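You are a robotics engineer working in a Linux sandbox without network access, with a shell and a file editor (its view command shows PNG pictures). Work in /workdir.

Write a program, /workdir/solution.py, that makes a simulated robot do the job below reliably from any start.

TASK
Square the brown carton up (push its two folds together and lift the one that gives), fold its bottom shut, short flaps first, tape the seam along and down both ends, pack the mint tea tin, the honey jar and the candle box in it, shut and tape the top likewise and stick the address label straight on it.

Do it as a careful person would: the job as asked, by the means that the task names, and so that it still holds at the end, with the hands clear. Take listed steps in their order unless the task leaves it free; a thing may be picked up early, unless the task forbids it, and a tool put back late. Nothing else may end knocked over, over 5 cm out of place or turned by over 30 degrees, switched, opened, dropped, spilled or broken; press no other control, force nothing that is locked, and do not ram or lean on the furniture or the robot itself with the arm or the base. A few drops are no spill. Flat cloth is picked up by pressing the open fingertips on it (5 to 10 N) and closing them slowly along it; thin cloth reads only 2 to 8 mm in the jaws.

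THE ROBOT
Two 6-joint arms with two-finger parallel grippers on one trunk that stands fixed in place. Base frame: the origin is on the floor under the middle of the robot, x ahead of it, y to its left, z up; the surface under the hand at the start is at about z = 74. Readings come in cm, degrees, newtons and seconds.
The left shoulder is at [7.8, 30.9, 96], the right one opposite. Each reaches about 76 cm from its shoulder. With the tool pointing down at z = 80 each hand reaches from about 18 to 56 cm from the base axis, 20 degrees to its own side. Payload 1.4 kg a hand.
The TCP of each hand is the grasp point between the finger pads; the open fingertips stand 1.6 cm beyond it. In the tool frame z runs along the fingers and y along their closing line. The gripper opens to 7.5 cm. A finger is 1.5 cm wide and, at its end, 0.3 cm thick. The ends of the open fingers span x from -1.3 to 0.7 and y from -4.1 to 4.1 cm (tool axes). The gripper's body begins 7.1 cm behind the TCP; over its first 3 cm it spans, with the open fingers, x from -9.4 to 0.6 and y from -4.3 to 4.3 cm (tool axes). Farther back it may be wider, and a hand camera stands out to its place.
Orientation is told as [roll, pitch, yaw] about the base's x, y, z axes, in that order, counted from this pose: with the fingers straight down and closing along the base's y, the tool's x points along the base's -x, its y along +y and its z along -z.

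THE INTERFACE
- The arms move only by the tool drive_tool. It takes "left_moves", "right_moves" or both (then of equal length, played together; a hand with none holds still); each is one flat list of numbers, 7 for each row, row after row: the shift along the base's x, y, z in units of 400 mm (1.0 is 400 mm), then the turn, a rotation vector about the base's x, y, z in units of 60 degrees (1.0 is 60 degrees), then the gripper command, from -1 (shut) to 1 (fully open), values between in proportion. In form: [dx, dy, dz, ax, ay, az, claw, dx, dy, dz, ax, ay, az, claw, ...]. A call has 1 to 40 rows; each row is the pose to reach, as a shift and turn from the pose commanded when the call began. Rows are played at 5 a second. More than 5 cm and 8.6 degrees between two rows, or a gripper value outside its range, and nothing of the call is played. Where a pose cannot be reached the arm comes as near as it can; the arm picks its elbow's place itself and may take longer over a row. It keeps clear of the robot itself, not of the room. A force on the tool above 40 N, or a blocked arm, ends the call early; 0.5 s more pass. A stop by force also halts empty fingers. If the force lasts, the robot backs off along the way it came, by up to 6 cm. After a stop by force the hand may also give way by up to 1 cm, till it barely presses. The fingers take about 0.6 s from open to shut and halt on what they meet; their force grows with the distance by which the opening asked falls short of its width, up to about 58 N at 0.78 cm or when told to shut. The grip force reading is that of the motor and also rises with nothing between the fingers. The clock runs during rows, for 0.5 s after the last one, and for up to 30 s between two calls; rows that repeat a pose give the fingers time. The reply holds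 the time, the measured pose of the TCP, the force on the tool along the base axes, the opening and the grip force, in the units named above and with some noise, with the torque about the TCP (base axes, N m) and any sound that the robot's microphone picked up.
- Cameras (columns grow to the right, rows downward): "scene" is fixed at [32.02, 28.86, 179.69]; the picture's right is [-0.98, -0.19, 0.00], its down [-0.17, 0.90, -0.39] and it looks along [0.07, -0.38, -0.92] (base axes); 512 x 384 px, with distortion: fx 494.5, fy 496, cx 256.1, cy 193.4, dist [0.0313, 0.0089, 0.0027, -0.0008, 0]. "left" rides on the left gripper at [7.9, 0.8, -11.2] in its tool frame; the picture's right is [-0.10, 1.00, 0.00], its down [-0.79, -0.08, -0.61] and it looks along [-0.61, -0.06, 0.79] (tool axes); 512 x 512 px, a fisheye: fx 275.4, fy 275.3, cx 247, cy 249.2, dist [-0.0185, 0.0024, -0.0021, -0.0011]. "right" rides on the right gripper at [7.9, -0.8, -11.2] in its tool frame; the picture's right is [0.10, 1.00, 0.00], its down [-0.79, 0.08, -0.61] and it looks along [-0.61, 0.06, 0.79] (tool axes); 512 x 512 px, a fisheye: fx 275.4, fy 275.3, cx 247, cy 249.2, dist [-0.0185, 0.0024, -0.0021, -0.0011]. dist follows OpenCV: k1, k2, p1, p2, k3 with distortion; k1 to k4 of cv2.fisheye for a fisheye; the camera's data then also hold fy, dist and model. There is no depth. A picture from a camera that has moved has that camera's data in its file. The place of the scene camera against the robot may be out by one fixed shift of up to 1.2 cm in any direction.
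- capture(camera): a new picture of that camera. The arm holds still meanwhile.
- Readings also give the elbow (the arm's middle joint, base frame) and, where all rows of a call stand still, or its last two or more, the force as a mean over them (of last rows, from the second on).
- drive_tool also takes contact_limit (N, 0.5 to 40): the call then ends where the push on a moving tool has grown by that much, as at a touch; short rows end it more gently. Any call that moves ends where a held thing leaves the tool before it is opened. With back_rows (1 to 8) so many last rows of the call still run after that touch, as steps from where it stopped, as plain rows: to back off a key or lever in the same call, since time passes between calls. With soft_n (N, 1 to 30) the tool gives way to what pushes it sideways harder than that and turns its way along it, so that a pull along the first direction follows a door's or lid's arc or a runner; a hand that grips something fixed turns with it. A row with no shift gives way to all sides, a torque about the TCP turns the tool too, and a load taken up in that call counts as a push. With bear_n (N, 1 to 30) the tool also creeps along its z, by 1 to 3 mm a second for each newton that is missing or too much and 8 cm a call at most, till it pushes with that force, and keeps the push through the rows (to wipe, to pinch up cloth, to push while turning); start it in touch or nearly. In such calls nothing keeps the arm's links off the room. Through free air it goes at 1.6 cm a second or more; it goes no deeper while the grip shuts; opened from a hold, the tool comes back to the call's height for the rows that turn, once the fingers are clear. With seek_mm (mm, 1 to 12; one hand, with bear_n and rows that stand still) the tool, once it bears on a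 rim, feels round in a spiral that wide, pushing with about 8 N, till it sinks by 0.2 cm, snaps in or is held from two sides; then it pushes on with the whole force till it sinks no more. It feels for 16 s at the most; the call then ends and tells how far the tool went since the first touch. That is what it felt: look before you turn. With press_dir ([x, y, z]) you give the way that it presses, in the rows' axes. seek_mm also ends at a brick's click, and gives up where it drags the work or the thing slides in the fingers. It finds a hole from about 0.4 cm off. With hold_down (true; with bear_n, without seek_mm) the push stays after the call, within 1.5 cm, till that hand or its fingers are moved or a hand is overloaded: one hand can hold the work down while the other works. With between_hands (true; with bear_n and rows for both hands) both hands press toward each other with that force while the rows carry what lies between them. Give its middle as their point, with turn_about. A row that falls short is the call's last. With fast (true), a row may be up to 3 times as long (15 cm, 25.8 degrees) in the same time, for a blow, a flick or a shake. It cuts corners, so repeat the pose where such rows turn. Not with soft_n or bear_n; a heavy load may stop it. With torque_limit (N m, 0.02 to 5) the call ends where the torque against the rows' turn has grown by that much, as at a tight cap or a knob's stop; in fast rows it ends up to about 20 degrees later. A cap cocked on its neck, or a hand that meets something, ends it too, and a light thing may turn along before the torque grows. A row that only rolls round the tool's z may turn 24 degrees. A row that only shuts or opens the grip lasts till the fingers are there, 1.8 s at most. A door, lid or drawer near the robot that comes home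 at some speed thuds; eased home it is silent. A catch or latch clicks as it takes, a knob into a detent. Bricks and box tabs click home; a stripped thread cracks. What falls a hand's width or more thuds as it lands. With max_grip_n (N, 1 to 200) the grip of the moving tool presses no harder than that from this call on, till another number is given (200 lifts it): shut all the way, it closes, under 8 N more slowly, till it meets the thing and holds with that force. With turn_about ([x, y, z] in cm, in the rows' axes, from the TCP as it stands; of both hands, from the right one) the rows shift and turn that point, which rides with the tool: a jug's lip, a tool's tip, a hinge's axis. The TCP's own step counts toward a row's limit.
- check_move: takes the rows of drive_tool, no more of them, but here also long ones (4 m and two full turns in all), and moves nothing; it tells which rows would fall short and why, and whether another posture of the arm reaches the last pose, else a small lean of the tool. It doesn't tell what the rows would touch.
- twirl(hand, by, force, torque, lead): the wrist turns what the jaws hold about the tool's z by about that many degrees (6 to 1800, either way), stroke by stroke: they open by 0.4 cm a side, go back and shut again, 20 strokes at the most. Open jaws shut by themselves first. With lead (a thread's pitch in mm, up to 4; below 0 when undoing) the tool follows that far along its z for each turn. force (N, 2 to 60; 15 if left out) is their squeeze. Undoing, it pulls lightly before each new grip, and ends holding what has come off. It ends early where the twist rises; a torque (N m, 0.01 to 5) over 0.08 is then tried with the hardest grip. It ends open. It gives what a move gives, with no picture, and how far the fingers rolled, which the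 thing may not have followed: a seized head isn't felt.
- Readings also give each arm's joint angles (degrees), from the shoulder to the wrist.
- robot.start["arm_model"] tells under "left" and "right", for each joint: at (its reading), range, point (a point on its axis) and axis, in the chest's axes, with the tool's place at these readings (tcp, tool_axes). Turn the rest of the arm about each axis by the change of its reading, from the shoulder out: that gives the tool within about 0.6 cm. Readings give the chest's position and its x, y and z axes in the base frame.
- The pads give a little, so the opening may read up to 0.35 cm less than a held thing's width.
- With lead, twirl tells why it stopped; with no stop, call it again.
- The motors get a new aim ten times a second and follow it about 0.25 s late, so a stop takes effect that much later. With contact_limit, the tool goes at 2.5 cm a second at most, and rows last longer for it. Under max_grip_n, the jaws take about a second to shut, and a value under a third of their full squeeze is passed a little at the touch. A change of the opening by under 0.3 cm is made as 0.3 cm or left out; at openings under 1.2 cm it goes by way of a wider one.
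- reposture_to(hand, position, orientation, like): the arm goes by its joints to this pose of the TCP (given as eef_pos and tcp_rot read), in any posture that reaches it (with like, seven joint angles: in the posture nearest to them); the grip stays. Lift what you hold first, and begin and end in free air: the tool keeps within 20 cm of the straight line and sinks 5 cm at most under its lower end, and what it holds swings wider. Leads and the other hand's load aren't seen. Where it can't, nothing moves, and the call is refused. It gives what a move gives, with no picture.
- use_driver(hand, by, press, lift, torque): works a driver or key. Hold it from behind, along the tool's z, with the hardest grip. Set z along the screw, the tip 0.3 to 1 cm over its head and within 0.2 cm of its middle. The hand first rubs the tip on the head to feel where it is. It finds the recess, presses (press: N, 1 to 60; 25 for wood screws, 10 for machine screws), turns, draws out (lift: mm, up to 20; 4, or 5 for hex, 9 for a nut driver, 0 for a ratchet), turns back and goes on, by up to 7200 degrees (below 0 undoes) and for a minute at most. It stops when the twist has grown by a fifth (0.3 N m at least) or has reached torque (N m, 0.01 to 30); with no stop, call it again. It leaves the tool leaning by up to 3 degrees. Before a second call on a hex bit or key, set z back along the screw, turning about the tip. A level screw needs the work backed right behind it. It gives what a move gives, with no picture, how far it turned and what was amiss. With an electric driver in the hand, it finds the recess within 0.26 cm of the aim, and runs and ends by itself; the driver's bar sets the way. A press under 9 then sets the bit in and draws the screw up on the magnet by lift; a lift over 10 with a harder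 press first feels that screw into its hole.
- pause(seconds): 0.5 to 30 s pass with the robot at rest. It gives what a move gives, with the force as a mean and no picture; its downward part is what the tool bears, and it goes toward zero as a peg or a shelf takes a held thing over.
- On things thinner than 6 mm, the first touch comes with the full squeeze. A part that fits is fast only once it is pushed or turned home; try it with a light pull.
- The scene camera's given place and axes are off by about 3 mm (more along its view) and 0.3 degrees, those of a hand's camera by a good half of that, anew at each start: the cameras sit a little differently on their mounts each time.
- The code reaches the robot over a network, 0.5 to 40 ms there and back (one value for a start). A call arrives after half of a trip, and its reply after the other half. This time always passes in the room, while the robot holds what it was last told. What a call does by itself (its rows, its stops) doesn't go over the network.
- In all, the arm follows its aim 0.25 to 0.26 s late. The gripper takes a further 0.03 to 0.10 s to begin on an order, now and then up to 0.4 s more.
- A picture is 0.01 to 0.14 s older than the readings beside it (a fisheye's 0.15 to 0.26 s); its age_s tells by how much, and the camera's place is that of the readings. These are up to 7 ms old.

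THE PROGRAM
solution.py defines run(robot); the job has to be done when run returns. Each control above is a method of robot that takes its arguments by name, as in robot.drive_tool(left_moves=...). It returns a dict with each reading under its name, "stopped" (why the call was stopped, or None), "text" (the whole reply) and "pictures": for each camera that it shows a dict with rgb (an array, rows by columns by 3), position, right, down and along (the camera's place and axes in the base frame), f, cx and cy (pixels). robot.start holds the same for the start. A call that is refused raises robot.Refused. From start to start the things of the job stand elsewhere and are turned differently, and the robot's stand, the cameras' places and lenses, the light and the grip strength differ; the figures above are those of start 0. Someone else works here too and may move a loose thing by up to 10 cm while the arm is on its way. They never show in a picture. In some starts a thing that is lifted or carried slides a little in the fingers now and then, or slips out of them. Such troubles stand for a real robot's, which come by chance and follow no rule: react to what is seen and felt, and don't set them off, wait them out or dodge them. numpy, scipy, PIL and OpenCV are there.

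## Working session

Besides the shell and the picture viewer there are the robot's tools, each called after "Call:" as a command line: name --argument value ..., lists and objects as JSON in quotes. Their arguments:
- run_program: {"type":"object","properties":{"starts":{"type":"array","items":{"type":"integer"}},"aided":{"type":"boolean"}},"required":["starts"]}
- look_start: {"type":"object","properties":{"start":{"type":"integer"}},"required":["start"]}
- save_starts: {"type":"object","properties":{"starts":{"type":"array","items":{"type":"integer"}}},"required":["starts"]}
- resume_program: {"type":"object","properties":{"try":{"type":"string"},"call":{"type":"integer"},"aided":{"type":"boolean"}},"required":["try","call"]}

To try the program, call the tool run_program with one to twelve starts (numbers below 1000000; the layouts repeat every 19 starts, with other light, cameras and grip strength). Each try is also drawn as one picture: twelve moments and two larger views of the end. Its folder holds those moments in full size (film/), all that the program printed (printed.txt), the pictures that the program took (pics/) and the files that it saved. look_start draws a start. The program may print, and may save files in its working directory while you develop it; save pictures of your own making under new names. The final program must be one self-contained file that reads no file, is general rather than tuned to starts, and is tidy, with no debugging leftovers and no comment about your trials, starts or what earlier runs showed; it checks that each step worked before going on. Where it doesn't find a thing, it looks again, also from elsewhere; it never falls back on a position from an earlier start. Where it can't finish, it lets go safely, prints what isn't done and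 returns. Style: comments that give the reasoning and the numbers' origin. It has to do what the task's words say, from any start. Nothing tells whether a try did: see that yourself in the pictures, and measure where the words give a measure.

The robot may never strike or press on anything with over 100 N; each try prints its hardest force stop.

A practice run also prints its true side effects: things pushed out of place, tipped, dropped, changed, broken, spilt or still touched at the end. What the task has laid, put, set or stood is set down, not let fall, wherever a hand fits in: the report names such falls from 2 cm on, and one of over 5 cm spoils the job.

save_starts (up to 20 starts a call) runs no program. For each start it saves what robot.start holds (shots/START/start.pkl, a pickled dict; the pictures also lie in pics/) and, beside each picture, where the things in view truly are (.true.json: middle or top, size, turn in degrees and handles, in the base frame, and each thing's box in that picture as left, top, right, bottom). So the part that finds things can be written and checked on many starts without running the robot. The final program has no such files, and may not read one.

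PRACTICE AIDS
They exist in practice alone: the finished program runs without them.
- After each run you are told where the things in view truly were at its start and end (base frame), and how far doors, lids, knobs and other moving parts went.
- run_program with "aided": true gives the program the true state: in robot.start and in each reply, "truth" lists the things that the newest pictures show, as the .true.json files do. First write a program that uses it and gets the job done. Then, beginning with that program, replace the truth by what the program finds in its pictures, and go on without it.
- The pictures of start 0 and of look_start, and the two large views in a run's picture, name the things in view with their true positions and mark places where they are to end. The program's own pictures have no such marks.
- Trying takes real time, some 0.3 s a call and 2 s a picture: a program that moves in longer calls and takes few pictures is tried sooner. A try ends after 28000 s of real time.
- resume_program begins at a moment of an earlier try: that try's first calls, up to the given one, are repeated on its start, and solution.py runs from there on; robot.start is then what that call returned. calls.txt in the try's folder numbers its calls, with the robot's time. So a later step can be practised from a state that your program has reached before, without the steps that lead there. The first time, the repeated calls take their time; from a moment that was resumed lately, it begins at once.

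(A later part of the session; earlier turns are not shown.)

```bash
cd /workdir && cat src/kin.py src/cam.py src/bot.py
```

```text
import math
import numpy as np
from scipy.spatial.transform import Rotation as Rot

R_DOWN = np.diag([-1.0, 1.0, -1.0])
def V(*a): return np.array(a, float)
def rpy(r, p, y):
    return Rot.from_euler('xyz', [r, p, y], degrees=True).as_matrix() @ R_DOWN
def to_rpy(R):
    return Rot.from_matrix(R @ R_DOWN.T).as_euler('xyz', degrees=True)
def unit(v):
    v = np.asarray(v, float); return v / np.linalg.norm(v)
def rot(axis, deg):
    x, y, z = unit(axis); a = math.radians(deg); c, s = math.cos(a), math.sin(a); C = 1 - c
    return np.array([[c + x*x*C, x*y*C - z*s, x*z*C + y*s], [y*x*C + z*s, c + y*y*C, y*z*C - x*s], [z*x*C - y*s, z*y*C + x*s, c + z*z*C]])
def rotvec(R): return Rot.from_matrix(R).as_rotvec(degrees=True)
def from_rotvec(w): return Rot.from_rotvec(w, degrees=True).as_matrix()
def frame(z, x):
    z = unit(z); x = np.asarray(x, float); x = unit(x - z * (x @ z))
    return np.column_stack([x, np.cross(z, x), z])
X, Y, Z = np.eye(3)
SIDE = {'left': 1, 'right': -1}
L1, L2, BEND, L3 = 26.4, 25.22, 13.76, 7.41
WRIST = V(-4.395, 0, -16.6)
QMIN = V(-148, -88, 2, -88, 2, -118); QMAX = V(173, 118, 175, 88, 178, 118)

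def turns(axis, a):
    """Rotation matrices about one of the base axes (0, 1, 2) for an array of angles in radians."""
    R = np.zeros(np.shape(a) + (3, 3)); i, j = (axis + 1) % 3, (axis + 2) % 3
    R[..., axis, axis] = 1; R[..., i, i] = R[..., j, j] = np.cos(a); R[..., j, i] = np.sin(a); R[..., i, j] = -np.sin(a)
    return R

def fk(h, q, full=False):
    s = SIDE[h]; q = np.radians(q)
    A = turns(2, -s * q[..., 0]); e, n = A[..., 0], A[..., 1]
    d = lambda a: e * np.sin(a)[..., None] + Z * np.cos(a)[..., None]
    base = V(6, 30 * s, 96) + 0 * e; p2 = base + 2 * e
    p3 = p2 + L1 * d(q[..., 1]); p4 = p3 + L2 * d(q[..., 1] + q[..., 2] - math.radians(BEND))
    a = q[..., 1:4].sum(-1); w = p4 + L3 * d(a)
    B = A @ turns(1, a)
    R = B @ turns(0, -s * (q[..., 4] - np.pi / 2)) @ turns(2, -s * q[..., 5])
    p = w - R @ WRIST
    if full:
        return p, R, [base, p2, p3, p4, w, w], [-s * Z, n, n, n, -s * B[..., 0], -s * R[..., 2]]
    return p, R

def ik(h, p, R):
    """joint angles and the margin to the nearest limit (negative: out of reach)"""
    s = SIDE[h]; dot = lambda u, v: (u * v).sum(-1)
    b = p + R @ WRIST - V(6, 30 * s, 96)
    az = np.arctan2(b[..., 1], b[..., 0]); A = turns(2, az); e, n = A[..., 0], A[..., 1]
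    z = R[..., 2]; a = (np.arctan2(dot(z, e), z[..., 2]) + 0.5) % (2 * np.pi) - 0.5
    q5 = np.pi / 2 + s * np.arcsin(np.clip(dot(z, n), -1, 1))
    a5 = (A @ turns(1, a))[..., 0]
    q6 = s * np.arctan2(dot(a5, R[..., 1]), dot(a5, R[..., 0]))
    r = np.hypot(b[..., 0], b[..., 1]) - 2 - L3 * np.sin(a); hh = b[..., 2] - L3 * np.cos(a)
    D = np.hypot(r, hh); el = np.arccos(np.clip((D * D - L1 * L1 - L2 * L2) / (2 * L1 * L2), -1, 1))
    q2 = np.arctan2(r, hh) - np.arctan2(L2 * np.sin(el), L1 + L2 * np.cos(el)); q3 = el + math.radians(BEND)
    q = np.degrees(np.stack([-s * az, q2, q3, a - q2 - q3, q5, q6], -1))
    return q, np.minimum(np.minimum(q - QMIN, QMAX - q).min(-1), (L1 + L2 - 0.6 - D) * 5)

def jac(h, q):
    p, R, pts, ax = fk(h, q, True)
    return np.array([np.r_[np.cross(a, p - c), a] for c, a in zip(pts, ax)]).T

def grav(h, q):
    p, R, pts, ax = fk(h, q, True)
    e = np.cross(ax[1], Z)
    ms = [(1.2, (pts[1] + pts[2]) / 2), (1.0, (pts[2] + pts[3]) / 2), (0.45, pts[3]), (0.35, pts[4]), (0.75, pts[4] + R @ V(0.5, 0, 6))]
    return sum(m * 0.098 * ((c - pts[1]) @ e) for m, c in ms)

def weight(h, q):
    p, R, pts, ax = fk(h, q, True)
    ms = [(1.2, (pts[1] + pts[2]) / 2), (1.0, (pts[2] + pts[3]) / 2), (0.45, pts[3]), (0.35, pts[4]), (0.75, pts[4] + R @ V(0.5, 0, 6))]
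    return V(*[sum(0.098 * m * (ax[j][0] * (pts[j] - c)[1] + ax[j][1] * (c - pts[j])[0]) for m, c in ms[max(j - 1, 0):]) for j in range(6)])
import numpy as np, cv2, json
from kin import *
class Cam:
    def __init__(s, d):
        s.rgb = d.get('rgb'); s.p = np.array(d['position'], float)
        R = np.column_stack([d['right'], d['down'], d['along']]); u, _, vt = np.linalg.svd(R); s.R = u @ vt
        s.f = V(d['f'], d.get('fy', d['f'])); s.c = V(d['cx'], d['cy']); s.k = np.array(d.get('dist', [0] * 5), float); s.fish = d.get('model') == 'fisheye'
    def project(s, P):
        c = (np.asarray(P, float) - s.p) @ s.R; k = s.k
        if s.fish:
            r = np.hypot(c[..., 0], c[..., 1]) + 1e-12; t = np.arctan2(r, c[..., 2]); t2 = t * t
            d = t * (1 + t2 * (k[0] + t2 * (k[1] + t2 * (k[2] + t2 * k[3]))))
            return c[..., :2] * (d / r)[..., None] * s.f + s.c
        x, y = c[..., 0] / c[..., 2], c[..., 1] / c[..., 2]; r2 = x * x + y * y
        g = 1 + r2 * (k[0] + r2 * (k[1] + r2 * k[4]))
        return np.stack([x * g + 2 * k[2] * x * y + k[3] * (r2 + 2 * x * x), y * g + k[2] * (r2 + 2 * y * y) + 2 * k[3] * x * y], -1) * s.f + s.c
    def rays(s, uv):
        m = (np.asarray(uv, float) - s.c) / s.f; k = s.k
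        if s.fish:
            d = np.hypot(m[..., 0], m[..., 1]) + 1e-12; t = d.copy()
            for _ in range(8):
                t2 = t * t; t = d / (1 + t2 * (k[0] + t2 * (k[1] + t2 * (k[2] + t2 * k[3]))))
            c = np.concatenate([m * (np.sin(t) / d)[..., None], np.cos(t)[..., None]], -1)
        else:
            x, y = m[..., 0].copy(), m[..., 1].copy()
            for _ in range(8):
                r2 = x * x + y * y; g = 1 + r2 * (k[0] + r2 * (k[1] + r2 * k[4]))
                x, y = (m[..., 0] - 2 * k[2] * x * y - k[3] * (r2 + 2 * x * x)) / g, (m[..., 1] - k[2] * (r2 + 2 * y * y) - 2 * k[3] * x * y) / g
            c = np.stack([x, y, np.ones_like(x)], -1); c /= np.linalg.norm(c, axis=-1, keepdims=True)
        return c @ s.R.T
    def on_plane(s, uv, z):
        d = s.rays(uv); return s.p + d * ((z - s.p[2]) / d[..., 2])[..., None]
    def sample(s, P, img=None):
        uv = s.project(P).astype(np.float32)
        return cv2.remap(s.rgb if img is None else img, uv[..., 0], uv[..., 1], cv2.INTER_CUBIC)
def load(path):
    d = json.load(open(path[:-4] + '.json')); d['rgb'] = cv2.imread(path)[..., ::-1].copy(); return Cam(d)
def topview(c, x0, x1, y0, y1, z, res, grid=5):
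    xs = np.arange(x1, x0, -res); ys = np.arange(y1, y0, -res)
    P = np.stack(np.broadcast_arrays(xs[:, None], ys[None, :], z), -1); im = c.sample(P).copy()
    if grid:
        for x in np.arange(np.ceil(x0 / grid) * grid, x1, grid):
            r = int(round((x1 - x) / res)); im[min(r,len(xs)-1), ::3] = (0, 255, 255); cv2.putText(im, f'{x:g}', (0, r), 0, 0.4, (0, 255, 0))
        for y in np.arange(np.ceil(y0 / grid) * grid, y1, grid):
            r = int(round((y1 - y) / res)); im[::3, min(r,len(ys)-1)] = (0, 255, 255); cv2.putText(im, f'{y:g}', (r, 10), 0, 0.4, (0, 255, 0))
    return im
import math, pickle, time
import numpy as np
from kin import *
from cam import Cam
np.set_printoptions(precision=2, suppress=True, linewidth=200)
HANDS = ('left', 'right')
KP = V(80, 80, 80, 10, 10, 10)
class Unreachable(Exception): pass
class Stopped(Exception): pass

class Arm:
    def __init__(s, h, reply):
        s.h = h; s.off = np.zeros(6); s.t = np.zeros(3); s.bias = V(0, 0, -0.2, 0, 0, 0)
        s.read(reply); s.sync(); s.g = s.gap; s.load = None
    def read(s, r):
        s.rp, s.rR = V(*r[s.h + '_eef_pos']), rpy(*r[s.h + '_tcp_rot'])
        s.q = (ik(s.h, s.rp, s.rR)[0] + np.delete(r[s.h + '_joint angles'], 2)) / 2
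        s.gap, s.squeeze, s.force = r[s.h + '_finger_gap'], r[s.h + '_grasp_force'], V(*r[s.h + '_force'])
    def sync(s):
        s.cmd = (s.rp, s.rR); s.aim = s.q.copy(); s.dirs = np.zeros(6)
    def pose_of(s, q):
        p, R = fk(s.h, q + s.off); return p + s.t, R
    def solve(s, p, R):
        q, m = ik(s.h, p - s.t, R); q = q - s.off
        return q, np.minimum(m + 20, s.margin(q))
    def margin(s, q):
        return np.minimum(np.minimum(q + np.minimum(s.off, 0) - QMIN, QMAX - q - np.maximum(s.off, 0)).min(-1) - 1.5, q[..., 2] + min(0, s.off[2]) - 34)
    @property
    def pose(s): return s.pose_of(s.q)
    @property
    def goal(s): return s.pose_of(s.aim)
    def give(s, q, F):
        J = jac(s.h, q + s.off); J[:3] /= 100
        return np.degrees(J.T @ np.r_[F, np.zeros(6 - len(F))] / KP)
    def carry(s, q):
        if getattr(s, 'load', None) is None: return 0
        w, c = s.load
        return s.give(q, np.r_[Z * w, np.cross(s.pose_of(q)[1] @ c / 100, Z * w)])
    def friction(s, q): return V(0.3, 0.25, 0.3, 0.5, 0.58, 0.55) + V(0, 0.11, 0.11, 0.4, 1.2, 0) * abs(weight(s.h, q))

def interp(a, b, step=3.0, rstep=6.0, n=None):
    (p0, R0), (p1, R1) = a, b
    w = rotvec(R1 @ R0.T)
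    n = n or max(1, math.ceil(max(np.linalg.norm(p1 - p0) / step, np.linalg.norm(w) / rstep)))
    return [(p0 + (p1 - p0) * i / n, from_rotvec(w * i / n) @ R0) for i in range(1, n + 1)]

class Bot:
    def __init__(s, robot):
        s.r = robot; s.last = robot.start; s.n = 0; s.log = []; s.pics = []
        s.arm = {h: Arm(h, robot.start) for h in HANDS}
        s.truth = {t['name']: t for t in robot.start.get('truth', [])}
    def __getstate__(s):
        d = dict(s.__dict__); d['r'] = None; d['log'] = []; d['pics'] = []; d['last'] = {k: v for k, v in s.last.items() if k != 'pictures'}; return d
    def capture(s, cam):
        r = s.r.capture(camera=cam); s.n += 1
        s.truth = {t['name'].replace('brown carton ', ''): t for t in r.get('truth', [])}
        c = Cam(r['pictures'][cam])
        if cam in HANDS:
            a = s.arm[cam]; p, R = a.pose
            c.mount = (a.rR.T @ (c.p - a.rp), a.rR.T @ c.R); c.q = a.q.copy(); c.gap = a.gap
            c.p, c.R = p + R @ c.mount[0], R @ c.mount[1]
        c.name = cam; c.n = s.n; c.truth = s.truth; c.hands = {h: (s.arm[h].pose, s.arm[h].gap, s.arm[h].q + s.arm[h].off) for h in HANDS}
        s.pics.append(c)
        return c
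    def play(s, rows, tag='', **kw):
        """rows: {hand: [(q, gap)]} in reading joint angles"""
        n = max(len(v) for v in rows.values()); cmds = {}
        for h, v in rows.items():
            a = s.arm[h]; v = v + v[-1:] * (n - len(v)); out = []; prev = a.aim; dirs = a.dirs.copy()
            for q, g, F in v:
                d = q - prev
                dirs = np.clip(dirs + d / 0.1, -1, 1)
                lead = dirs * a.friction(q) + a.bias + (0 if F is None else a.give(q, F)) + a.carry(q)
                out.append((fk(h, np.clip(q + lead, QMIN + 0.3, QMAX - 0.3)), g, q, dirs)); prev = q
            cmds[h] = out
        # split steps that the friction lead made too long
        seq = []; prev = {h: s.arm[h].cmd for h in rows}
        for i in range(n):
            k = max(len(interp(prev[h], cmds[h][i][0], 4.9, 8.4)) for h in rows)
            sub = {h: interp(prev[h], cmds[h][i][0], n=k) for h in rows}
            seq += [{h: (sub[h][j],) + cmds[h][i][1:] for h in rows} for j in range(k)]
            prev = {h: cmds[h][i][0] for h in rows}
        for i in range(0, len(seq), 40):
            part = seq[i:i + 40]; args = {}
            for h in rows:
                p0, R0 = s.arm[h].cmd
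                args[h + '_moves'] = [float(x) for r in part for x in np.r_[(r[h][0][0] - p0) / 40, rotvec(r[h][0][1] @ R0.T) / 60, np.clip(r[h][1] / 3.75 - 1, -1, 1)]]
            s.last = s.r.drive_tool(**args, **kw); s.n += 1
            s.truth = {t['name'].replace('brown carton ', ''): t for t in s.last.get('truth', [])}
            for h in HANDS: s.arm[h].read(s.last)
            for h in rows:
                a = s.arm[h]; a.cmd, a.g, a.aim, a.dirs = part[-1][h]
                (p, R), (pg, Rg) = a.pose, a.goal
                s.log.append((h, a.q.copy(), ik(h, *a.cmd)[0], a.force, V(*s.last[h + '_torque'])))
                f = lambda v, d=1: ' '.join(f'{x:.{d}f}' for x in v)
                print(f"[{s.n}] {tag} {h[0]} {f(pg)} e {f(p - pg)} r {f(rotvec(R @ Rg.T), 0)} F {f(a.force, 0)}" + (f" gap {a.gap}" if abs(a.gap - a.g) > 0.15 else ''))
            extra = [l for l in s.last['text'].split('\n') if not l.startswith(('clock', 'left_', 'right_', 'chest', 'left joints', 'right joints'))]
            if extra or s.last['stopped']: print('   !!', s.last['stopped'], extra)
            if s.last['stopped'] or any('out of reach' in l for l in extra):
                for h in rows: s.arm[h].sync()
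                raise Stopped(s.last['stopped'] or 'out of reach')
    def rows(s, h, poses, g=None, F=None):
        a = s.arm[h]; out = []
        for i, (p, R) in enumerate(poses):
            q, m = a.solve(p, R)
            if m < 0: raise Unreachable(f'{h} cannot reach {p} {to_rpy(R)} q={q}')
            out.append((q, a.g if g is None else g, F))
        return out
    def through(s, h, poses, g=None, step=3.0, rstep=6.0, start=None, F=None):
        prev = start or s.arm[h].goal; out = []
        for p in poses: out += interp(prev, p, step, rstep); prev = p
        return s.rows(h, out, g, F)
    def swing(s, h, p, R, g=None):
        a = s.arm[h]; q1 = s.rows(h, [(V(*p), R)])[0][0]; q0 = a.aim
        ps = [fk(h, q0 + (q1 - q0) * t) for t in np.linspace(0, 1, 11)]
        n = max(len(interp(u, v, 0.4, 0.75)) for u, v in zip(ps, ps[1:]))
        return [(q0 + (q1 - q0) * i / n, a.g if g is None else g, None) for i in range(1, n + 1)]
    def go(s, h, p=None, R=None, g=None, step=3.0, rstep=6.0, hold=0, **kw):
        p0, R0 = s.arm[h].goal
        v = s.through(h, [(p0 if p is None else V(*p), R0 if R is None else R)], g, step, rstep)
        s.play({h: v + v[-1:] * hold}, **kw)
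    def jgo(s, h, p, R, g=None, hold=0, **kw):
        v = s.swing(h, p, R, g); s.play({h: v + v[-1:] * hold}, **kw)
    def angles(s):
        sh = lambda k: ''.join(w[0].upper() if w == 'back' else w[0] for w in k.split()[:2])
        T = s.truth; out = [f"{sh(k)}={t['now']:.0f}" for k, t in sorted(T.items(), key=lambda k: k[0].split()[1:]) if 'now' in t and 'flap' in k and abs(t['now']) > 1.5]
        for k in ('left wall', 'right wall', 'back wall'):
            if k in T: s.th = T[k]['now'] if k[0] != 'b' else 180 - T[k]['now']; out.append(f'th={s.th:.0f}'); break
        if 'brown carton' in T: t = T['brown carton']; out += [t['centre'], t['yaw'], t['tilt']]
        print('    ', *out)
    def mark(s, name, **extra):
        pickle.dump((s, extra), open(f'state_{name}.pkl', 'wb')); print('MARK', name, 'call', s.n)
    def save(s): pickle.dump(s.pics, open('pics.pkl', 'wb')); pickle.dump(s.log, open('log.pkl', 'wb'))
def resume(robot, run, name):
    b, extra = pickle.load(open(f'/workdir/runs/{run}/state_{name}.pkl', 'rb')); b.r = robot
    return b, extra
def dev18(b):
    b.arm['right'].off = V(0.13, -1.08, 0.48, 10.61, -2.74, -1.46); b.arm['right'].t = V(3.95, -0.9, -1.1)
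    b.arm['left'].off = V(0.09, -0.03, 1.58, 1.1, 1.2, -3.2); b.arm['left'].t = V(0.77, -0.74, 0.46)
def tip(p, R, off=(-0.3, 0, 1.6)): return V(*p) - R @ V(*off), R
ROLLER = V(14.15, -5.05, 0)
def gun_pose(P, s, el, hp=V(-5.5, -1.7, -0.6)):
    hd = math.cos(math.radians(el)) * s + math.sin(math.radians(el)) * Z
    u = -hd; w = np.cross(Z, s); G = np.column_stack([u, np.cross(w, u), w])
    return P + G @ (hp - ROLLER), G @ R_DOWN @ rot(Z, 180)
def look_pose(b, h, eye, target, rolls=range(0, 360, 15), down=12):
    Rc = np.column_stack([[-0.1 * SIDE[h], 1, 0], [-0.79, -0.08 * SIDE[h], -0.61], [-0.61, -0.06 * SIDE[h], 0.79]]); u, _, vt = np.linalg.svd(Rc); Rc = u @ vt
    Rc = Rc @ rot(X, down)
    best = (-1e9,)
    for r in rolls:
        R = frame(V(*target) - V(*eye), Z + 0.01 * X) @ rot(Z, r) @ Rc.T; p = V(*eye) - R @ V(7.9, 0.8 * SIDE[h], -11.2)
        m = b.arm[h].solve(p, R)[1]
        low = min((p + R @ c)[2] for c in (V(0, 0, 2), V(-9.5, 5, -4.3), V(-9.5, -5, -4.3)))
        if low > 81 and m > best[0]: best = (m, p, R)
    return best[1:]
```

```bash
cd /workdir && cat src/geo.py src/dev.py; cat last.sh short.sh dry.py
```

```text
from kin import *
TABLE = 74.0
TIP = V(-0.3, 0, 1.6)
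LEN, WID, HGT, FLAP, CARD = 22.4, 15.4, 9.6, 7.5, 0.35

def box(c, size, R=np.eye(3)):
    return V(*c), np.asarray(R, float), V(*size) / 2
def bar(a, b, width):
    return box((a + b) / 2, (width, width, np.linalg.norm(b - a) + width / 2), frame(b - a, V(0.01, 0.02, 1)))
def box_distance(P, boxes):
    d = np.full(P.shape[:-1], 99.0, np.float32); P = P.astype(np.float32)
    for c, R, h in boxes:
        o = np.abs(P @ R.astype(np.float32) - (c @ R).astype(np.float32)) - h.astype(np.float32)
        m = np.maximum(np.maximum(o[..., 0], o[..., 1]), o[..., 2]); o = np.maximum(o, 0)
        d = np.minimum(d, np.where(m > 0, np.sqrt(np.einsum('...i,...i', o, o)), m))
    return d

def hand_balls(h, gap):
    """(x, y, z, radius) in the tool frame"""
    out = []; g = gap / 2
    for back in (0, 1, 2, 3.2, 4.5, 5.9):
        thick, wide = 0.3 + 0.39 * back, 1.1 + 1.45 * back
        out += [(x, s * (g + thick), 1.6 - back, 0) for x in np.linspace(0.3, 0.3 - wide, 2 + int(back * 0.5)) for s in (-1, 1)]
        r, ys = (0.9 * thick, [0]) if gap < 1 else (thick / 2, [-g - thick / 2, g + thick / 2])
        out += [(x, y, 1.6 - back, r) for x in np.linspace(0.3 - r, 0.3 - wide + 1.8 * r, 3) for y in ys if back]
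    w = max(5.0, g + 2.85)
    out += [(x, y, z, 0.8) for x in np.linspace(-8.7, -0.3, 5) for z, u in ((-5.3, w - 0.8), (-7.5, 3.5)) for y in np.linspace(-u, u, 5)]
    out += [(-4.4, 0, z, 3.0) for z in (-10, -12.5, -15, -17.5)]
    out += [(8.3, 0.8 * SIDE[h], -11.7, 2.6), (4.5, 0, -12.5, 1.5), (1.5, 0, -12, 1.5)]
    return np.array(out)

def carton_boxes(C, R, upper=(0, 0), lower=(0, 0)):
    """R: length, width, tube axis; flap angles (short, long)"""
    out = []
    for k, (half, span) in enumerate(((LEN / 2, WID), (WID / 2, LEN))):
        for s in (-1, 1):
            n, t, u = s * R[:, k], R[:, 1 - k], R[:, 2]
            out.append(box(C + n * half, (CARD, span + CARD, HGT), np.column_stack([n, t, u])))
            for e, ang in ((1, upper[k]), (-1, lower[k])):
                a = math.radians(ang); d = e * u * math.cos(a) - n * math.sin(a)
                out.append(box(C + n * half + e * u * HGT / 2 + d * FLAP / 2, (CARD, span, FLAP), np.column_stack([np.cross(t, d), t, d])))
    return out

def knee(j, ax):
    d = j[3] - j[2]; c, s = math.cos(math.radians(BEND)), math.sin(math.radians(BEND))
    return j[3] - (d * c + np.cross(ax[1], d) * s) * c

def arm_boxes(a, q, gap):
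    p, R, j, ax = fk(a.h, q + a.off, True); p = p + a.t; j = [x + a.t for x in j]; k = knee(j, ax)
    T = lambda c, size: box(p + R @ V(*c), size, R)
    return [T((-1.5, 0, 0.1), (4, gap + 2, 3)), T((-3.5, 0, -3), (8, gap + 5, 3)), T((-4.5, 0, -6.4), (10, max(10, gap + 5.7), 4)), T((-4.4, 0, -14), (6, 6, 12)),
            T((6.5, 0.8 * SIDE[a.h], -11.7), (8, 4.5, 4.5)), bar(j[3], j[4], 6.5), bar(k, j[3], 7), box((j[2] + k) / 2, (10, 10, 15), frame(k - j[2], ax[1])), bar(j[1], j[2], 7.5)]

def clearance(a, q, gap, things, work=(), near=0.2, fingers=True):
    """Least distance for each posture in q. Near the fingertips less is asked of the distance to `work`."""
    q = np.atleast_2d(q); p, R, j, ax = fk(a.h, q + a.off, True); k = knee(j, ax)
    B = hand_balls(a.h, gap)
    if getattr(a, 'held', None) is not None: B = np.vstack([B, a.held])
    P = p[:, None] + B[:, :3] @ R.transpose(0, 2, 1)
    L = np.stack([j[3] * t + j[4] * (1 - t) for t in (0.4, 1)] + [k * t + j[3] * (1 - t) for t in (0.17, 0.34, 0.5, 0.67, 0.84)] + [j[1] * t + j[2] * (1 - t) for t in (0.2, 0.4, 0.6)] + [j[2], k], 1)
    P = np.concatenate([P, L], 1) + a.t; r = np.r_[B[:, 3], np.full(L.shape[1] - 2, 4.2), 6, 6]
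    d = box_distance(P, things) - r
    if len(work):
        far = np.hypot(np.hypot(B[:, 0] - TIP[0], np.abs(B[:, 1]) - gap / 2), B[:, 2] - TIP[2]); far = np.r_[far, np.full(L.shape[1], 30)]
        w = box_distance(P, work) - r + 0.3 * (far < 3)
        d = np.minimum(d, np.where(far < 1.5, 9, w * np.maximum(1, 10 / np.maximum(far, 1))))
    p, R = fk(a.h, q); B = B[-7:] if getattr(a, 'held', None) is None else hand_balls(a.h, gap)[-7:]
    own = box_distance(p[:, None] + B[:, :3] @ R.transpose(0, 2, 1), [box((0, 0, 84), (31.6, 90, 8.4))]) - B[:, 3] - 1
    return np.minimum(d.min(1), own.min(1))

GRID = np.array([rot(Z, az) @ rot(Y, -lean) @ rot(Z, roll - az) @ R_DOWN for lean in range(0, 100, 10)
                 for az in np.arange(0, 360, 360 / max(1, round(30 * math.sin(math.radians(lean))))) for roll in range(0, 360, 15)])

def best_turn(a, points, gap, things, work=(), prefer=None, cands=None, at=TIP, refine=True):
    """The tool orientation in which the point `at` of the tool can visit all the points."""
    points = np.array(points)
    def score(Rs, keep):
        q, m = a.solve(points[None] - (Rs @ at)[:, None], Rs[:, None]); m = m.min(1)
        s = np.minimum(m / 6, 2) + (0 if prefer is None else prefer(Rs)); s[m < 1] = -99
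        ok = np.argsort(-s)[:keep]; ok = ok[s[ok] > -99]
        if not len(ok): return -99, None, 0, 0
        each = lambda v, i: v[i] if len(v) and isinstance(v[0], list) else v
        c = np.min([clearance(a, q[ok, i], gap, each(things, i), each(work, i)) for i in range(len(points))], 0)
        tot = s[ok] + 3 * np.minimum(c, 2); i = tot.argmax()
        return tot[i], Rs[ok[i]], m[ok[i]], c[i]
    best = score(GRID if cands is None else np.array(cands), 900)
    if best[1] is not None and cands is None and refine:
        rng = np.random.default_rng(0)
        for sd in (5, 2.5): best = max(best, score(from_rotvec(rng.normal(0, sd, (80, 3))) @ best[1], 80), key=lambda b: b[0])
    return best

def joint_line(h, q0, q1, step=2.5, rstep=5.0):
    p, R = fk(h, q0 + np.linspace(0, 1, 9)[:, None] * (q1 - q0))
    ang = np.degrees(np.arccos(np.clip((np.einsum('nij,nij->n', R[1:], R[:-1]) - 1) / 2, -1, 1)))
    n = max(1, math.ceil(8 * max(np.linalg.norm(np.diff(p, axis=0), axis=1).max() / step, ang.max() / rstep)))
    return q0 + np.arange(1, n + 1)[:, None] / n * (q1 - q0)

def find_path(a, q0, q1, gap, things, want=2.0):
    ends = clearance(a, np.array([q0, q1]), gap, things)
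    def free(u, v):
        Q = joint_line(a.h, u, v, 1.5, 4); p = fk(a.h, Q)[0]
        need = np.minimum.reduce([np.full(len(Q), want)] + [e - 0.25 + 0.15 * np.linalg.norm(p - fk(a.h, x)[0], axis=1) for e, x in zip(ends, (q0, q1))])
        return (clearance(a, Q, gap, things) >= need).all()
    if free(q0, q1): return [q1]
    rng = np.random.default_rng(1); first, last = [], []
    for i in range(400):
        t = rng.choice([0, 1, rng.random()]); p, R = fk(a.h, q0 + (q1 - q0) * t); spread = 1 + i / 40
        v, m = ik(a.h, p + rng.normal(0, 3, 3) * spread + Z * rng.uniform(3, 12) - R[:, 2] * rng.uniform(0, 8), from_rotvec(rng.normal(0, 6 * spread, 3)) @ R)
        if m < 0 or a.margin(v) < 3 or v[4] < 12 or v[4] > 168 or clearance(a, v, gap, things)[0] < want: continue
        f, l = free(q0, v), free(v, q1)
        if f and l: return [v, q1]
        if f:
            for u in last[-6:]:
                if free(v, u): return [v, u, q1]
            first.append(v)
        if l:
            for u in first[-6:]:
                if free(u, v): return [u, v, q1]
            last.append(v)
    return None

def track(a, points, gap, things, work=(), prefer=None, at=TIP, stiff=1.0, cands=GRID):
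    """One tool orientation for each point, changing smoothly (shortest path over a grid of orientations)."""
    each = lambda v, i: v[i] if len(v) and isinstance(v[0], list) else v
    layers = []
    for i, P in enumerate(points):
        q, m = a.solve(P - cands @ at, cands); ok = np.flatnonzero(m > 1)
        if not len(ok): return None, 0, 0
        q, m = q[ok], m[ok]; c = clearance(a, q, gap, each(things, i), each(work, i))
        loss = np.maximum(2 - m / 6, 0) ** 2 + 9 * np.maximum(2 - c, 0) ** 2 - (0 if prefer is None else prefer(cands[ok]))
        keep = np.argsort(loss)[:700]; ok, q, m, c, loss = ok[keep], q[keep], m[keep], c[keep], loss[keep]; back = None
        if layers:
            _, q0, _, _, l0, _ = layers[-1]
            step = l0[None] + stiff * ((q * q).sum(1)[:, None] + (q0 * q0).sum(1)[None] - 2 * q @ q0.T) / 900
            back = step.argmin(1); loss = loss + step.min(1)
        layers.append((ok, q, m, c, loss, back))
    k = layers[-1][4].argmin(); out = []
    for ok, q, m, c, loss, back in layers[::-1]:
        out.append((cands[ok[k]], m[k], c[k])); k = None if back is None else back[k]
    Rs, ms, cs = zip(*out[::-1])
    return list(Rs), min(ms), min(cs)
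from bot import *
from geo import *
import json
def things18(gun=True):
    T = {t['name']: t for t in json.load(open('/workdir/shots/18/pics/000_scene.true.json'))['things']}
    out = [box((60, 0, 69), (90, 200, 10)), box((0, 0, 84), (31.6, 90, 8.4)), box((-4.6, 0, 115), (7, 7, 60)), box((-3, 0, 146), (20, 26, 16))]
    for k in ('mint tea tin', 'honey jar', 'candle box', 'gift tray'): out.append(box(T[k]['centre'], T[k]['size'], rot(Z, T[k]['yaw'])))
    out.append(box((51, 17, 77.8), (14.5, 12, 7.6)))
    out.append(box((69, -15, 87.3), (1, 42, 32.8), rot(Y, 36)))
    if gun: out.append(box((42, -48, 77.4), (32, 15, 6.8)))
    return out
def travel(b, h, p, R, things, g=None, **kw):
    a = b.arm[h]; o = b.arm['left' if h == 'right' else 'right']; g = a.g if g is None else g
    q1 = b.rows(h, [(p, R)])[0][0]
    path = find_path(a, a.aim, q1, max(g, a.g), things + arm_boxes(o, o.aim, o.g))
    if path is None: raise Unreachable('no path')
    Q = np.vstack([joint_line(h, u, v, 3.5, 7) for u, v in zip([a.aim] + path, path)])
    b.play({h: [(q, g, None) for q in Q]}, tag=f'via{len(path) - 1}', **kw)
def both(b, tips, R, F=None, step=1.0, g=None, hold=0, **kw):
    """tips: {hand: [points]}; R: {hand: R or list}; F: {hand: force}"""
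    rows = {h: [] for h in tips}; prev = {h: b.arm[h].goal for h in tips}
    for i in range(len(next(iter(tips.values())))):
        v = {h: tip(tips[h][i], R[h][i] if isinstance(R[h], list) else R[h]) for h in tips}
        n = max(len(interp(prev[h], v[h], step, 4)) for h in tips)
        for h in tips:
            f = None if F is None else F[h][i] if isinstance(F[h], list) else F[h]
            rows[h] += b.rows(h, interp(prev[h], v[h], n=n), g, f); prev[h] = v[h]
    b.play({h: v + v[-1:] * hold for h, v in rows.items()}, **kw); b.angles()
def standing(b, s=1):
    t = b.truth['brown carton']; ex = rot(Z, t['yaw']) @ X
    if ex[1] > 0: ex = -ex
    ey = np.cross(Z, ex); return V(*t['centre']) + ey * 7.7 * s, ex, ey
def turn_poses(C0, yaw0, C1, yaw1, gam, flip, e0, e1, u=0, n=6, depth=1.5):
    out=[]
    for t in np.linspace(0,1,n):
        ph=90*t; Rz=rot(Z,yaw0+(yaw1-yaw0)*t); Rc=Rz@rot(X,-ph)
        C=C0+(C1-C0)*t; C[2]=74+12.3*math.sin(math.radians(ph))+7.85*math.cos(math.radians(ph))
        e=e0+(e1-e0)*t; Rf=Rc@rot(X,-e)
        p=C+Rc@V(u,-4.8,7.7)+Rf@V(0,depth-7.5,0)
        z=rot(Z,gam)@Y; y=Z*flip
        out.append((p,Rf@np.column_stack([np.cross(y,z),y,z]),C.copy(),Rc))
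    return out
def true_carton(b):
    T = b.truth; t = T['brown carton']; ex = rot(Z, t['yaw']) @ X
    if ex[1] > 0: ex = -ex
    ey = np.cross(Z, ex)
    if 'back wall' in T: C = (V(*t['centre']) + V(*T['back wall']['centre'])) / 2
    elif 'left wall' in T and 'right wall' in T: C = (V(*T['left wall']['centre']) + V(*T['right wall']['centre'])) / 2
    else: C = V(*t['centre']) + ey * 7.7
    return C, ex, ey
def other(h): return 'left' if h == 'right' else 'right'
def pair_turns(b, tips, T, work, gap=0, prefer=None):
    """Orientations for two hands that move together along the given tip paths."""
    R = {}; info = {}
    apart = unit((np.mean(tips['left'], 0) - np.mean(tips['right'], 0)) * V(1, 1, 0) + Y * 5)
    for h in ('right', 'left', 'right', 'left'):
        o = other(h); a = b.arm[o]; lean = (lambda Rs: -1.5 * SIDE[h] * (Rs[:, :, 2] @ apart) * (3 if o not in R else 0.3) + (0 if prefer is None else prefer(h, Rs)))
        th = [T + (arm_boxes(a, a.solve(*tip(p, R[o]))[0], gap) if o in R else []) for p in tips[o]]
        s, R[h], m, c = best_turn(b.arm[h], tips[h], gap, th, work, prefer=lean); info[h] = (m, c)
        if R[h] is None: raise Unreachable(h)
    for h in HANDS: print('  turn', h, R[h][:, 2], R[h][:, 0], 'margin %.0f clear %.1f' % info[h])
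    return R
def flap_arc(C, n, half, a, r=5.8, side=1, along=V(0, 0, 0)):
    """n: inward normal of the wall; side 1: outer face"""
    a = math.radians(a); return C + along - n * half + Z * HGT / 2 + (Z * math.cos(a) + n * math.sin(a)) * r + (Z * math.sin(a) - n * math.cos(a)) * 0.4 * side
def folder(b, C, Rc, T, n, half, As, work, start, side=1, r=5.8, shift=0, prefer=None):
    arc = lambda h, a: flap_arc(C, n[h], half, a, r, side, -Rc[:, 0] * SIDE[h] * shift)
    push = lambda h, a: side * (n[h] * math.cos(math.radians(a)) - Z * math.sin(math.radians(a)))
    R = pair_turns(b, {h: [arc(h, a) for a in As] for h in HANDS}, T, work, prefer=prefer)
    for h in ('right', 'left'): travel(b, h, *tip(arc(h, As[0]), R[h]), T + start, g=0)
    return lambda *A, F=0: both(b, {h: [arc(h, a) for a in A] for h in HANDS}, R, {h: [push(h, a) * F for a in A] for h in HANDS}, step=0.6)
def lift_off(b, d=5):
    b.play({h: b.through(h, [(b.arm[h].goal[0] + Z * d - b.arm[h].goal[1][:, 2] * 2, b.arm[h].goal[1])]) for h in HANDS})
from scipy.spatial.transform import Slerp
def folder(b, C, Rc, T, n, half, As, work, start, side=1, r=5.8, prefer=None, dry=False):
    arc = lambda h, a: flap_arc(C, n[h], half, a, r, side)
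    push = lambda h, a: side * (n[h] * math.cos(math.radians(a)) - Z * math.sin(math.radians(a)))
    S = {}
    for h in HANDS:
        wall = [box(C + n[h] * 11 + Z * 12, (21, 30, 30), np.column_stack([n[h], np.cross(Z, n[h]), Z]))]
        Rs, m, c = track(b.arm[h], [arc(h, a) for a in As], 0, T, [w + wall for w in work], prefer)
        print('  turn', h, [R[:, 2].round(2).tolist() for R in Rs[::len(Rs) - 1]], Rs[0][:, 0], 'margin %.0f clear %.1f' % (m, c))
        i = np.argsort(As); S[h] = Slerp(np.array(As)[i], Rot.from_matrix(np.array(Rs)[i]))
    turn = lambda h, a: S[h](np.clip(a, min(As), max(As))).as_matrix()
    if dry: return
    for h in ('right', 'left'): travel(b, h, *tip(arc(h, As[0]), turn(h, As[0])), T + start, g=0)
    return lambda *A, F=0: both(b, {h: [arc(h, a) for a in A] for h in HANDS}, {h: [turn(h, a) for a in A] for h in HANDS}, {h: [push(h, a) * F for a in A] for h in HANDS}, step=0.6)
def tip_of(a, goal=False): p, R = a.goal if goal else a.pose; return p + R @ TIP
def fold_long(b, C, Rc, T, h, n, u, brace, start, r=6.2, F=5.5):
    """h folds the flap with inward normal n; the other hand stays and adds the reaction to its force `brace`."""
    o = other(h); A = b.arm[o]; arc = lambda a: flap_arc(C, n, 7.7, a, r, 1, Rc[:, 0] * u)
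    As = (-20, 20, 55, 90); far = 1 if n @ Rc[:, 1] < 0 else 0
    def work(a):
        w = carton_boxes(C, Rc, (90, max(a, 0))); s = list(start); k = 10 if far else 7
        s[k] = w[k]; return s
    Rs, m, c = track(b.arm[h], [arc(a) for a in As], 0, T + arm_boxes(A, A.q, 0), [work(a) for a in As])
    print('  turn', h, Rs[0][:, 2], Rs[-1][:, 2], Rs[0][:, 0], 'margin %.0f clear %.1f' % (m, c))
    S = Slerp(As, Rot.from_matrix(np.array(Rs))); turn = lambda a: S(np.clip(a, -20, 90)).as_matrix()
    travel(b, h, *tip(arc(-20), turn(-20)), T + start, g=0)
    for seg in ((-10, -2), (4, 10, 16), (22, 28, 34), (40, 46, 52, 58), (64, 70, 76, 82, 88)):
        f = [F * np.clip((a + 6) / 18, 0, 1) for a in seg]; push = [x * (n * math.cos(math.radians(a)) - Z * math.sin(math.radians(a))) for x, a in zip(f, seg)]
        b.play({h: [b.rows(h, [tip(arc(a), turn(a))], F=p)[0] for a, p in zip(seg, push)], o: [(A.aim, A.g, brace - p * V(1, 1, 0)) for p in push]}); b.angles()
HP = V(-5.5, -1.7, -0.6)
def gun_balls(hp=HP):
    B = [(3.7 + 3 * math.cos(a), 0.75 + 3 * math.sin(a), 0, 2.8) for a in np.arange(8) * math.pi / 4]
    B += [(u, -1.7, -0.6, 1.6) for u in (-14, -11, -8)] + [(10, -2, w, 1.5) for w in (-1.3, 1.3)] + [(14.15, -5.05, w, 1.2) for w in (-1.5, 1.5)]
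    B = np.array(B); B[:, :3] = (B[:, :3] - hp) * V(1, -1, -1); return B
def take_gun18(b, T):
    a = b.arm['right']; h = 'right'; com = V(8.5, -2, -0.3)
    travel(b, h, V(35.1, -51.7, 88), R_DOWN, T, g=6)
    b.go(h, (35.1, -51.7, 76.3), step=2); b.go(h, g=0, hold=3, max_grip_n=200)
    a.load = (4.2, com * V(-1, -1, 1)); b.go(h, (35.1, -51.7, 79.3), step=1.5); b.go(h, (39.5, -57.5, 79.3), rpy(0, 0, 45))
    b.go(h, (39.5, -57.5, 76.3), step=1); a.load = None; b.go(h, g=6, hold=2); b.go(h, (39.5, -57.5, 88.3))
    b.jgo(h, (39.0, -56.2, 88.3), rpy(0, 0, 225)); b.go(h, (39.0, -56.2, 76.3), step=2); b.go(h, g=0, hold=3)
    a.load = (4.2, com); a.held = gun_balls(); b.go(h, (39.0, -56.2, 92)); b.angles()
def roller_of(a, hp=HP): p, R = a.pose; return p + R @ ((ROLLER - hp) * V(1, -1, -1))
def roll(b, C, ex, pts, step=1.0, extra=None, **kw):
    """pts: (u, z, el, Fu, Fz)"""
    rows = []; a = b.arm['right']; prev = a.goal
    for u, z, el, fu, fz in pts:
        pose = gun_pose(C + ex * u + Z * z, -ex, el); F = ex * fu + Z * fz
        arm = pose[1] @ ((ROLLER - HP) * V(1, -1, -1)) / 100
        rows += b.rows('right', interp(prev, pose, step, 3), F=np.r_[F, np.cross(arm, F)]); prev = pose
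    b.play({'right': rows, **(extra or {})}, **kw); d = roller_of(a) - C
    print('     roller', V(d @ ex, d @ np.cross(Z, ex), d[2]), 'want', pts[-1])

def gun_boxes(p, R, hp=HP):
    G = R @ np.diag([1.0, -1, -1]); o = p - G @ hp
    return [box(o + G @ V(*c), size, G) for c, size in (((-9.2, -1.7, -0.6), (12.4, 2.6, 3.4)), ((3.7, 0.75, 0), (11, 7, 5.6)), ((3.7, 0.75, 0), (7, 11, 5.6)), ((11, -3, 0), (8.5, 6, 5.6)))]
def flip_path(C0, yaw0, C1, yaw1, v=5.0, w=2.3, sink=0.8):
    """centre of the clamp and yaw along the flip"""
    ey0, ey1 = rot(Z, yaw0) @ Y, rot(Z, yaw1) @ Y
    P0 = C0 - ey0 * v - Z * w; E = C1 - ey1 * 7.85; E[2] = TABLE
    r = math.hypot(7.85 + v, 5.2 + w); a1 = math.degrees(math.atan2(7.85 + v, 5.2 + w)); top = math.hypot(7.85 + v, 12.3 - w) + 1.5
    arc = lambda a, s: E + ey1 * r * math.sin(math.radians(a)) + Z * (r * math.cos(math.radians(a)) - s)
    A = arc(-22, 0)
    out = [(P0, yaw0), (V(*P0[:2], TABLE + top) + ey0 * 2, yaw0), (V(*A[:2], TABLE + top), yaw1)]
    return out + [(arc(a, s), yaw1) for a, s in ((-22, 0.3), (0, sink), (20, sink), (40, sink), (a1, 0.3))]
def flip_turns(b, path, T, limit=45):
    out = {}
    for h in HANDS:
        pts, work = [], []
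        for P, yaw in path:
            Rc = rot(Z, yaw); pts.append(P - Rc[:, 0] * SIDE[h] * 11.4); work.append([box(P, (22.8, 30, 32), Rc)])
        ns = [rot(Z, y) @ X * SIDE[h] for _, y in path]; n = unit(ns[0] + ns[-1])
        Rs, m, c = track(b.arm[h], pts, 0, T, work, prefer=lambda Rs: -3 * (np.degrees(np.arccos(Rs[:, :, 2] @ n)) / limit) ** 2, stiff=10)
        out[h] = pts, Rs
        print('  flip', h, None if Rs is None else ([int(np.degrees(np.arccos(R[:, 2] @ n))) for R, n in zip(Rs, ns)], int(m), round(float(c), 1)))
    return out

def roll_path(C0, yaw0, E, yaw1, w=2.3):
    """clamp points, yaw and whether the carton bears on the table; E: the edge about which it rolls"""
    ey = rot(Z, yaw1) @ Y; P0 = C0 - Z * w; out = [(P0, yaw0, 0)]; E = V(*E[:2], TABLE)
    for back, up in ((7.85, 12.3 - w), (5.2 + w, 7.85)):
        r = math.hypot(back, up); a0 = -math.degrees(math.atan2(back, up))
        arc = lambda a: E + (ey * math.sin(math.radians(a)) + Z * math.cos(math.radians(a))) * r
        out += [(out[-1][0] + Z * 2.5, out[-1][1], 0), (arc(a0) + Z * 2.5, yaw1, 0)] + [(arc(a0 + a), yaw1, 1) for a in range(0, 91, 15)]
    return out
CORNERS = np.array([(x, y, 1.6) for x in (-1.0, 0.4) for y in (-0.3, 0.3)])
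def reach_of(R, n): return ((CORNERS - TIP) @ R.T @ n).max()

def steady_turn(a, points, frames, gap, things, work, prefer=None, at=TIP, want=12):
    points, frames = np.array(points), np.array(frames)
    def score(Rs, keep):
        RR = frames[None] @ Rs[:, None]; q, m = a.solve(points[None] - RR @ at, RR); m = m.min(1)
        s = -np.maximum(2 - 2 * m / want, 0) ** 2 + (0 if prefer is None else prefer(Rs)); s[m < 1] = -99
        ok = np.argsort(-s)[:keep]; ok = ok[s[ok] > -99]
        if not len(ok): return -99, None, 0, 0
        c = np.min([clearance(a, q[ok, i], gap, things, work[i]) for i in range(len(points))], 0)
        tot = s[ok] - 9 * np.maximum(2 - c, 0) ** 2; i = tot.argmax()
        return tot[i], Rs[ok[i]], m[ok[i]], c[i]
    best = score(GRID, 500); rng = np.random.default_rng(0)
    if best[1] is not None:
        for sd in (5, 2.5): best = max(best, score(from_rotvec(rng.normal(0, sd, (80, 3))) @ best[1], 80), key=lambda b: b[0])
    return best
def roll_path(C0, yaw0, M, yaw1, w=2.3):
    ey = rot(Z, yaw1) @ Y; out = [(C0 - Z * w, yaw0, 0)]; M = V(*M[:2], TABLE)
    for back, up in ((7.85, 12.3 - w), (5.2 + w, 7.85)):
        r = math.hypot(back, up); a0 = -math.degrees(math.atan2(back, up))
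        arc = lambda a: (ey * math.sin(math.radians(a)) + Z * math.cos(math.radians(a))) * r
        for a1 in (a0, a0 + 45):
            E = M - ey * ((arc(a1) + arc(a1 + 45)) @ ey) / 2
            out += [(out[-1][0] + Z * 2, out[-1][1], 0), (E + arc(a1) + Z * 2, yaw1, 0)] + [(E + arc(a1 + a), yaw1, 1) for a in (0, 15, 30, 45)]
    return out
#!/bin/bash
# last.sh [cols scale]: print the newest run's log and make a montage of its pictures
R=$(ls -d /workdir/runs/* | tail -1); echo $R; cut -c1-${W:-230} $R/out.txt | tail -${N:-60}
F=$(ls $R/pics/*.png | grep -v /000_); [ -n "$F" ] && python3 /workdir/mont.py /workdir/v/a.png ${1:-4} ${2:-0.75} $(echo "$F" | tail -${K:-12})
#!/bin/bash
# one line for each call of the newest run
R=$(ls -d /workdir/runs/* | tail -1); python3 - $R <<'PY'
import sys,re
out=[]
for l in open(sys.argv[1]+'/out.txt'):
    l=l.rstrip(); m=re.match(r'\[(\d+)\]',l)
    l=re.sub(r' r -?\d+ -?\d+ -?\d+ F',' F',l); l=re.sub(r'(lb|rb|fb|Bb)=9\d ','',l)
    if out and (l.startswith('     ') or (m and out[-1].startswith(m.group(0)))): out[-1]+=' | '+l[len(m.group(0)) if m else 0:].strip()
    else: out.append(l)
import os
print('\n'.join(l[:220] for l in out[-int(os.environ.get('N',50)):]))
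PY
"""Runs src/exp.py against a robot that simply obeys, to catch errors and unreachable poses."""
import sys, os, json, pickle, copy; sys.path.insert(0, '/workdir/src'); os.makedirs('/tmp/dry', exist_ok=True); os.chdir('/tmp/dry')
import bot; from bot import *
class Fake:
    class Refused(Exception): pass
    def __init__(s): s.start = pickle.load(open('/workdir/shots/18/start.pkl', 'rb')); s.b = None
    def truth(s): return [dict(t, name=t['name']) for t in s.b.truth.values()]
    def drive_tool(s, **k):
        r = {x: v for x, v in s.b.last.items() if x != 'pictures'}; r.update(text='clock', stopped=None, truth=s.truth())
        for h in HANDS:
            if h + '_moves' in k:
                m = V(*k[h + '_moves'][-7:]); p, R = s.b.arm[h].cmd; p, R = p + m[:3] * 40, from_rotvec(m[3:6] * 60) @ R
                r[h + '_eef_pos'], r[h + '_tcp_rot'], r[h + '_joint angles'], r[h + '_finger_gap'] = list(p), list(to_rpy(R)), list(np.insert(ik(h, p, R)[0], 2, 0)), round((m[6] + 1) * 3.75, 2)
        return r
    def capture(s, camera): return dict(pictures=s.start['pictures'], truth=s.truth())
    def pause(s, seconds): return s.b.last
f = Fake(); play = Bot.play; cap = Bot.capture
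def p2(s, *a, **k): f.b = s; return play(s, *a, **k)
def c2(s, *a, **k): f.b = s; return cap(s, *a, **k)
Bot.play, Bot.capture = p2, c2
import exp, io, contextlib, traceback
o = io.StringIO()
with contextlib.redirect_stdout(o):
    try: exp.run(f); print('DRY OK')
    except Exception: traceback.print_exc(file=o, limit=-3)
L = o.getvalue().split('\n')
print('\n'.join(l[:200] for l in L if '-v' in sys.argv or not l.startswith(('[', '     '))))
```

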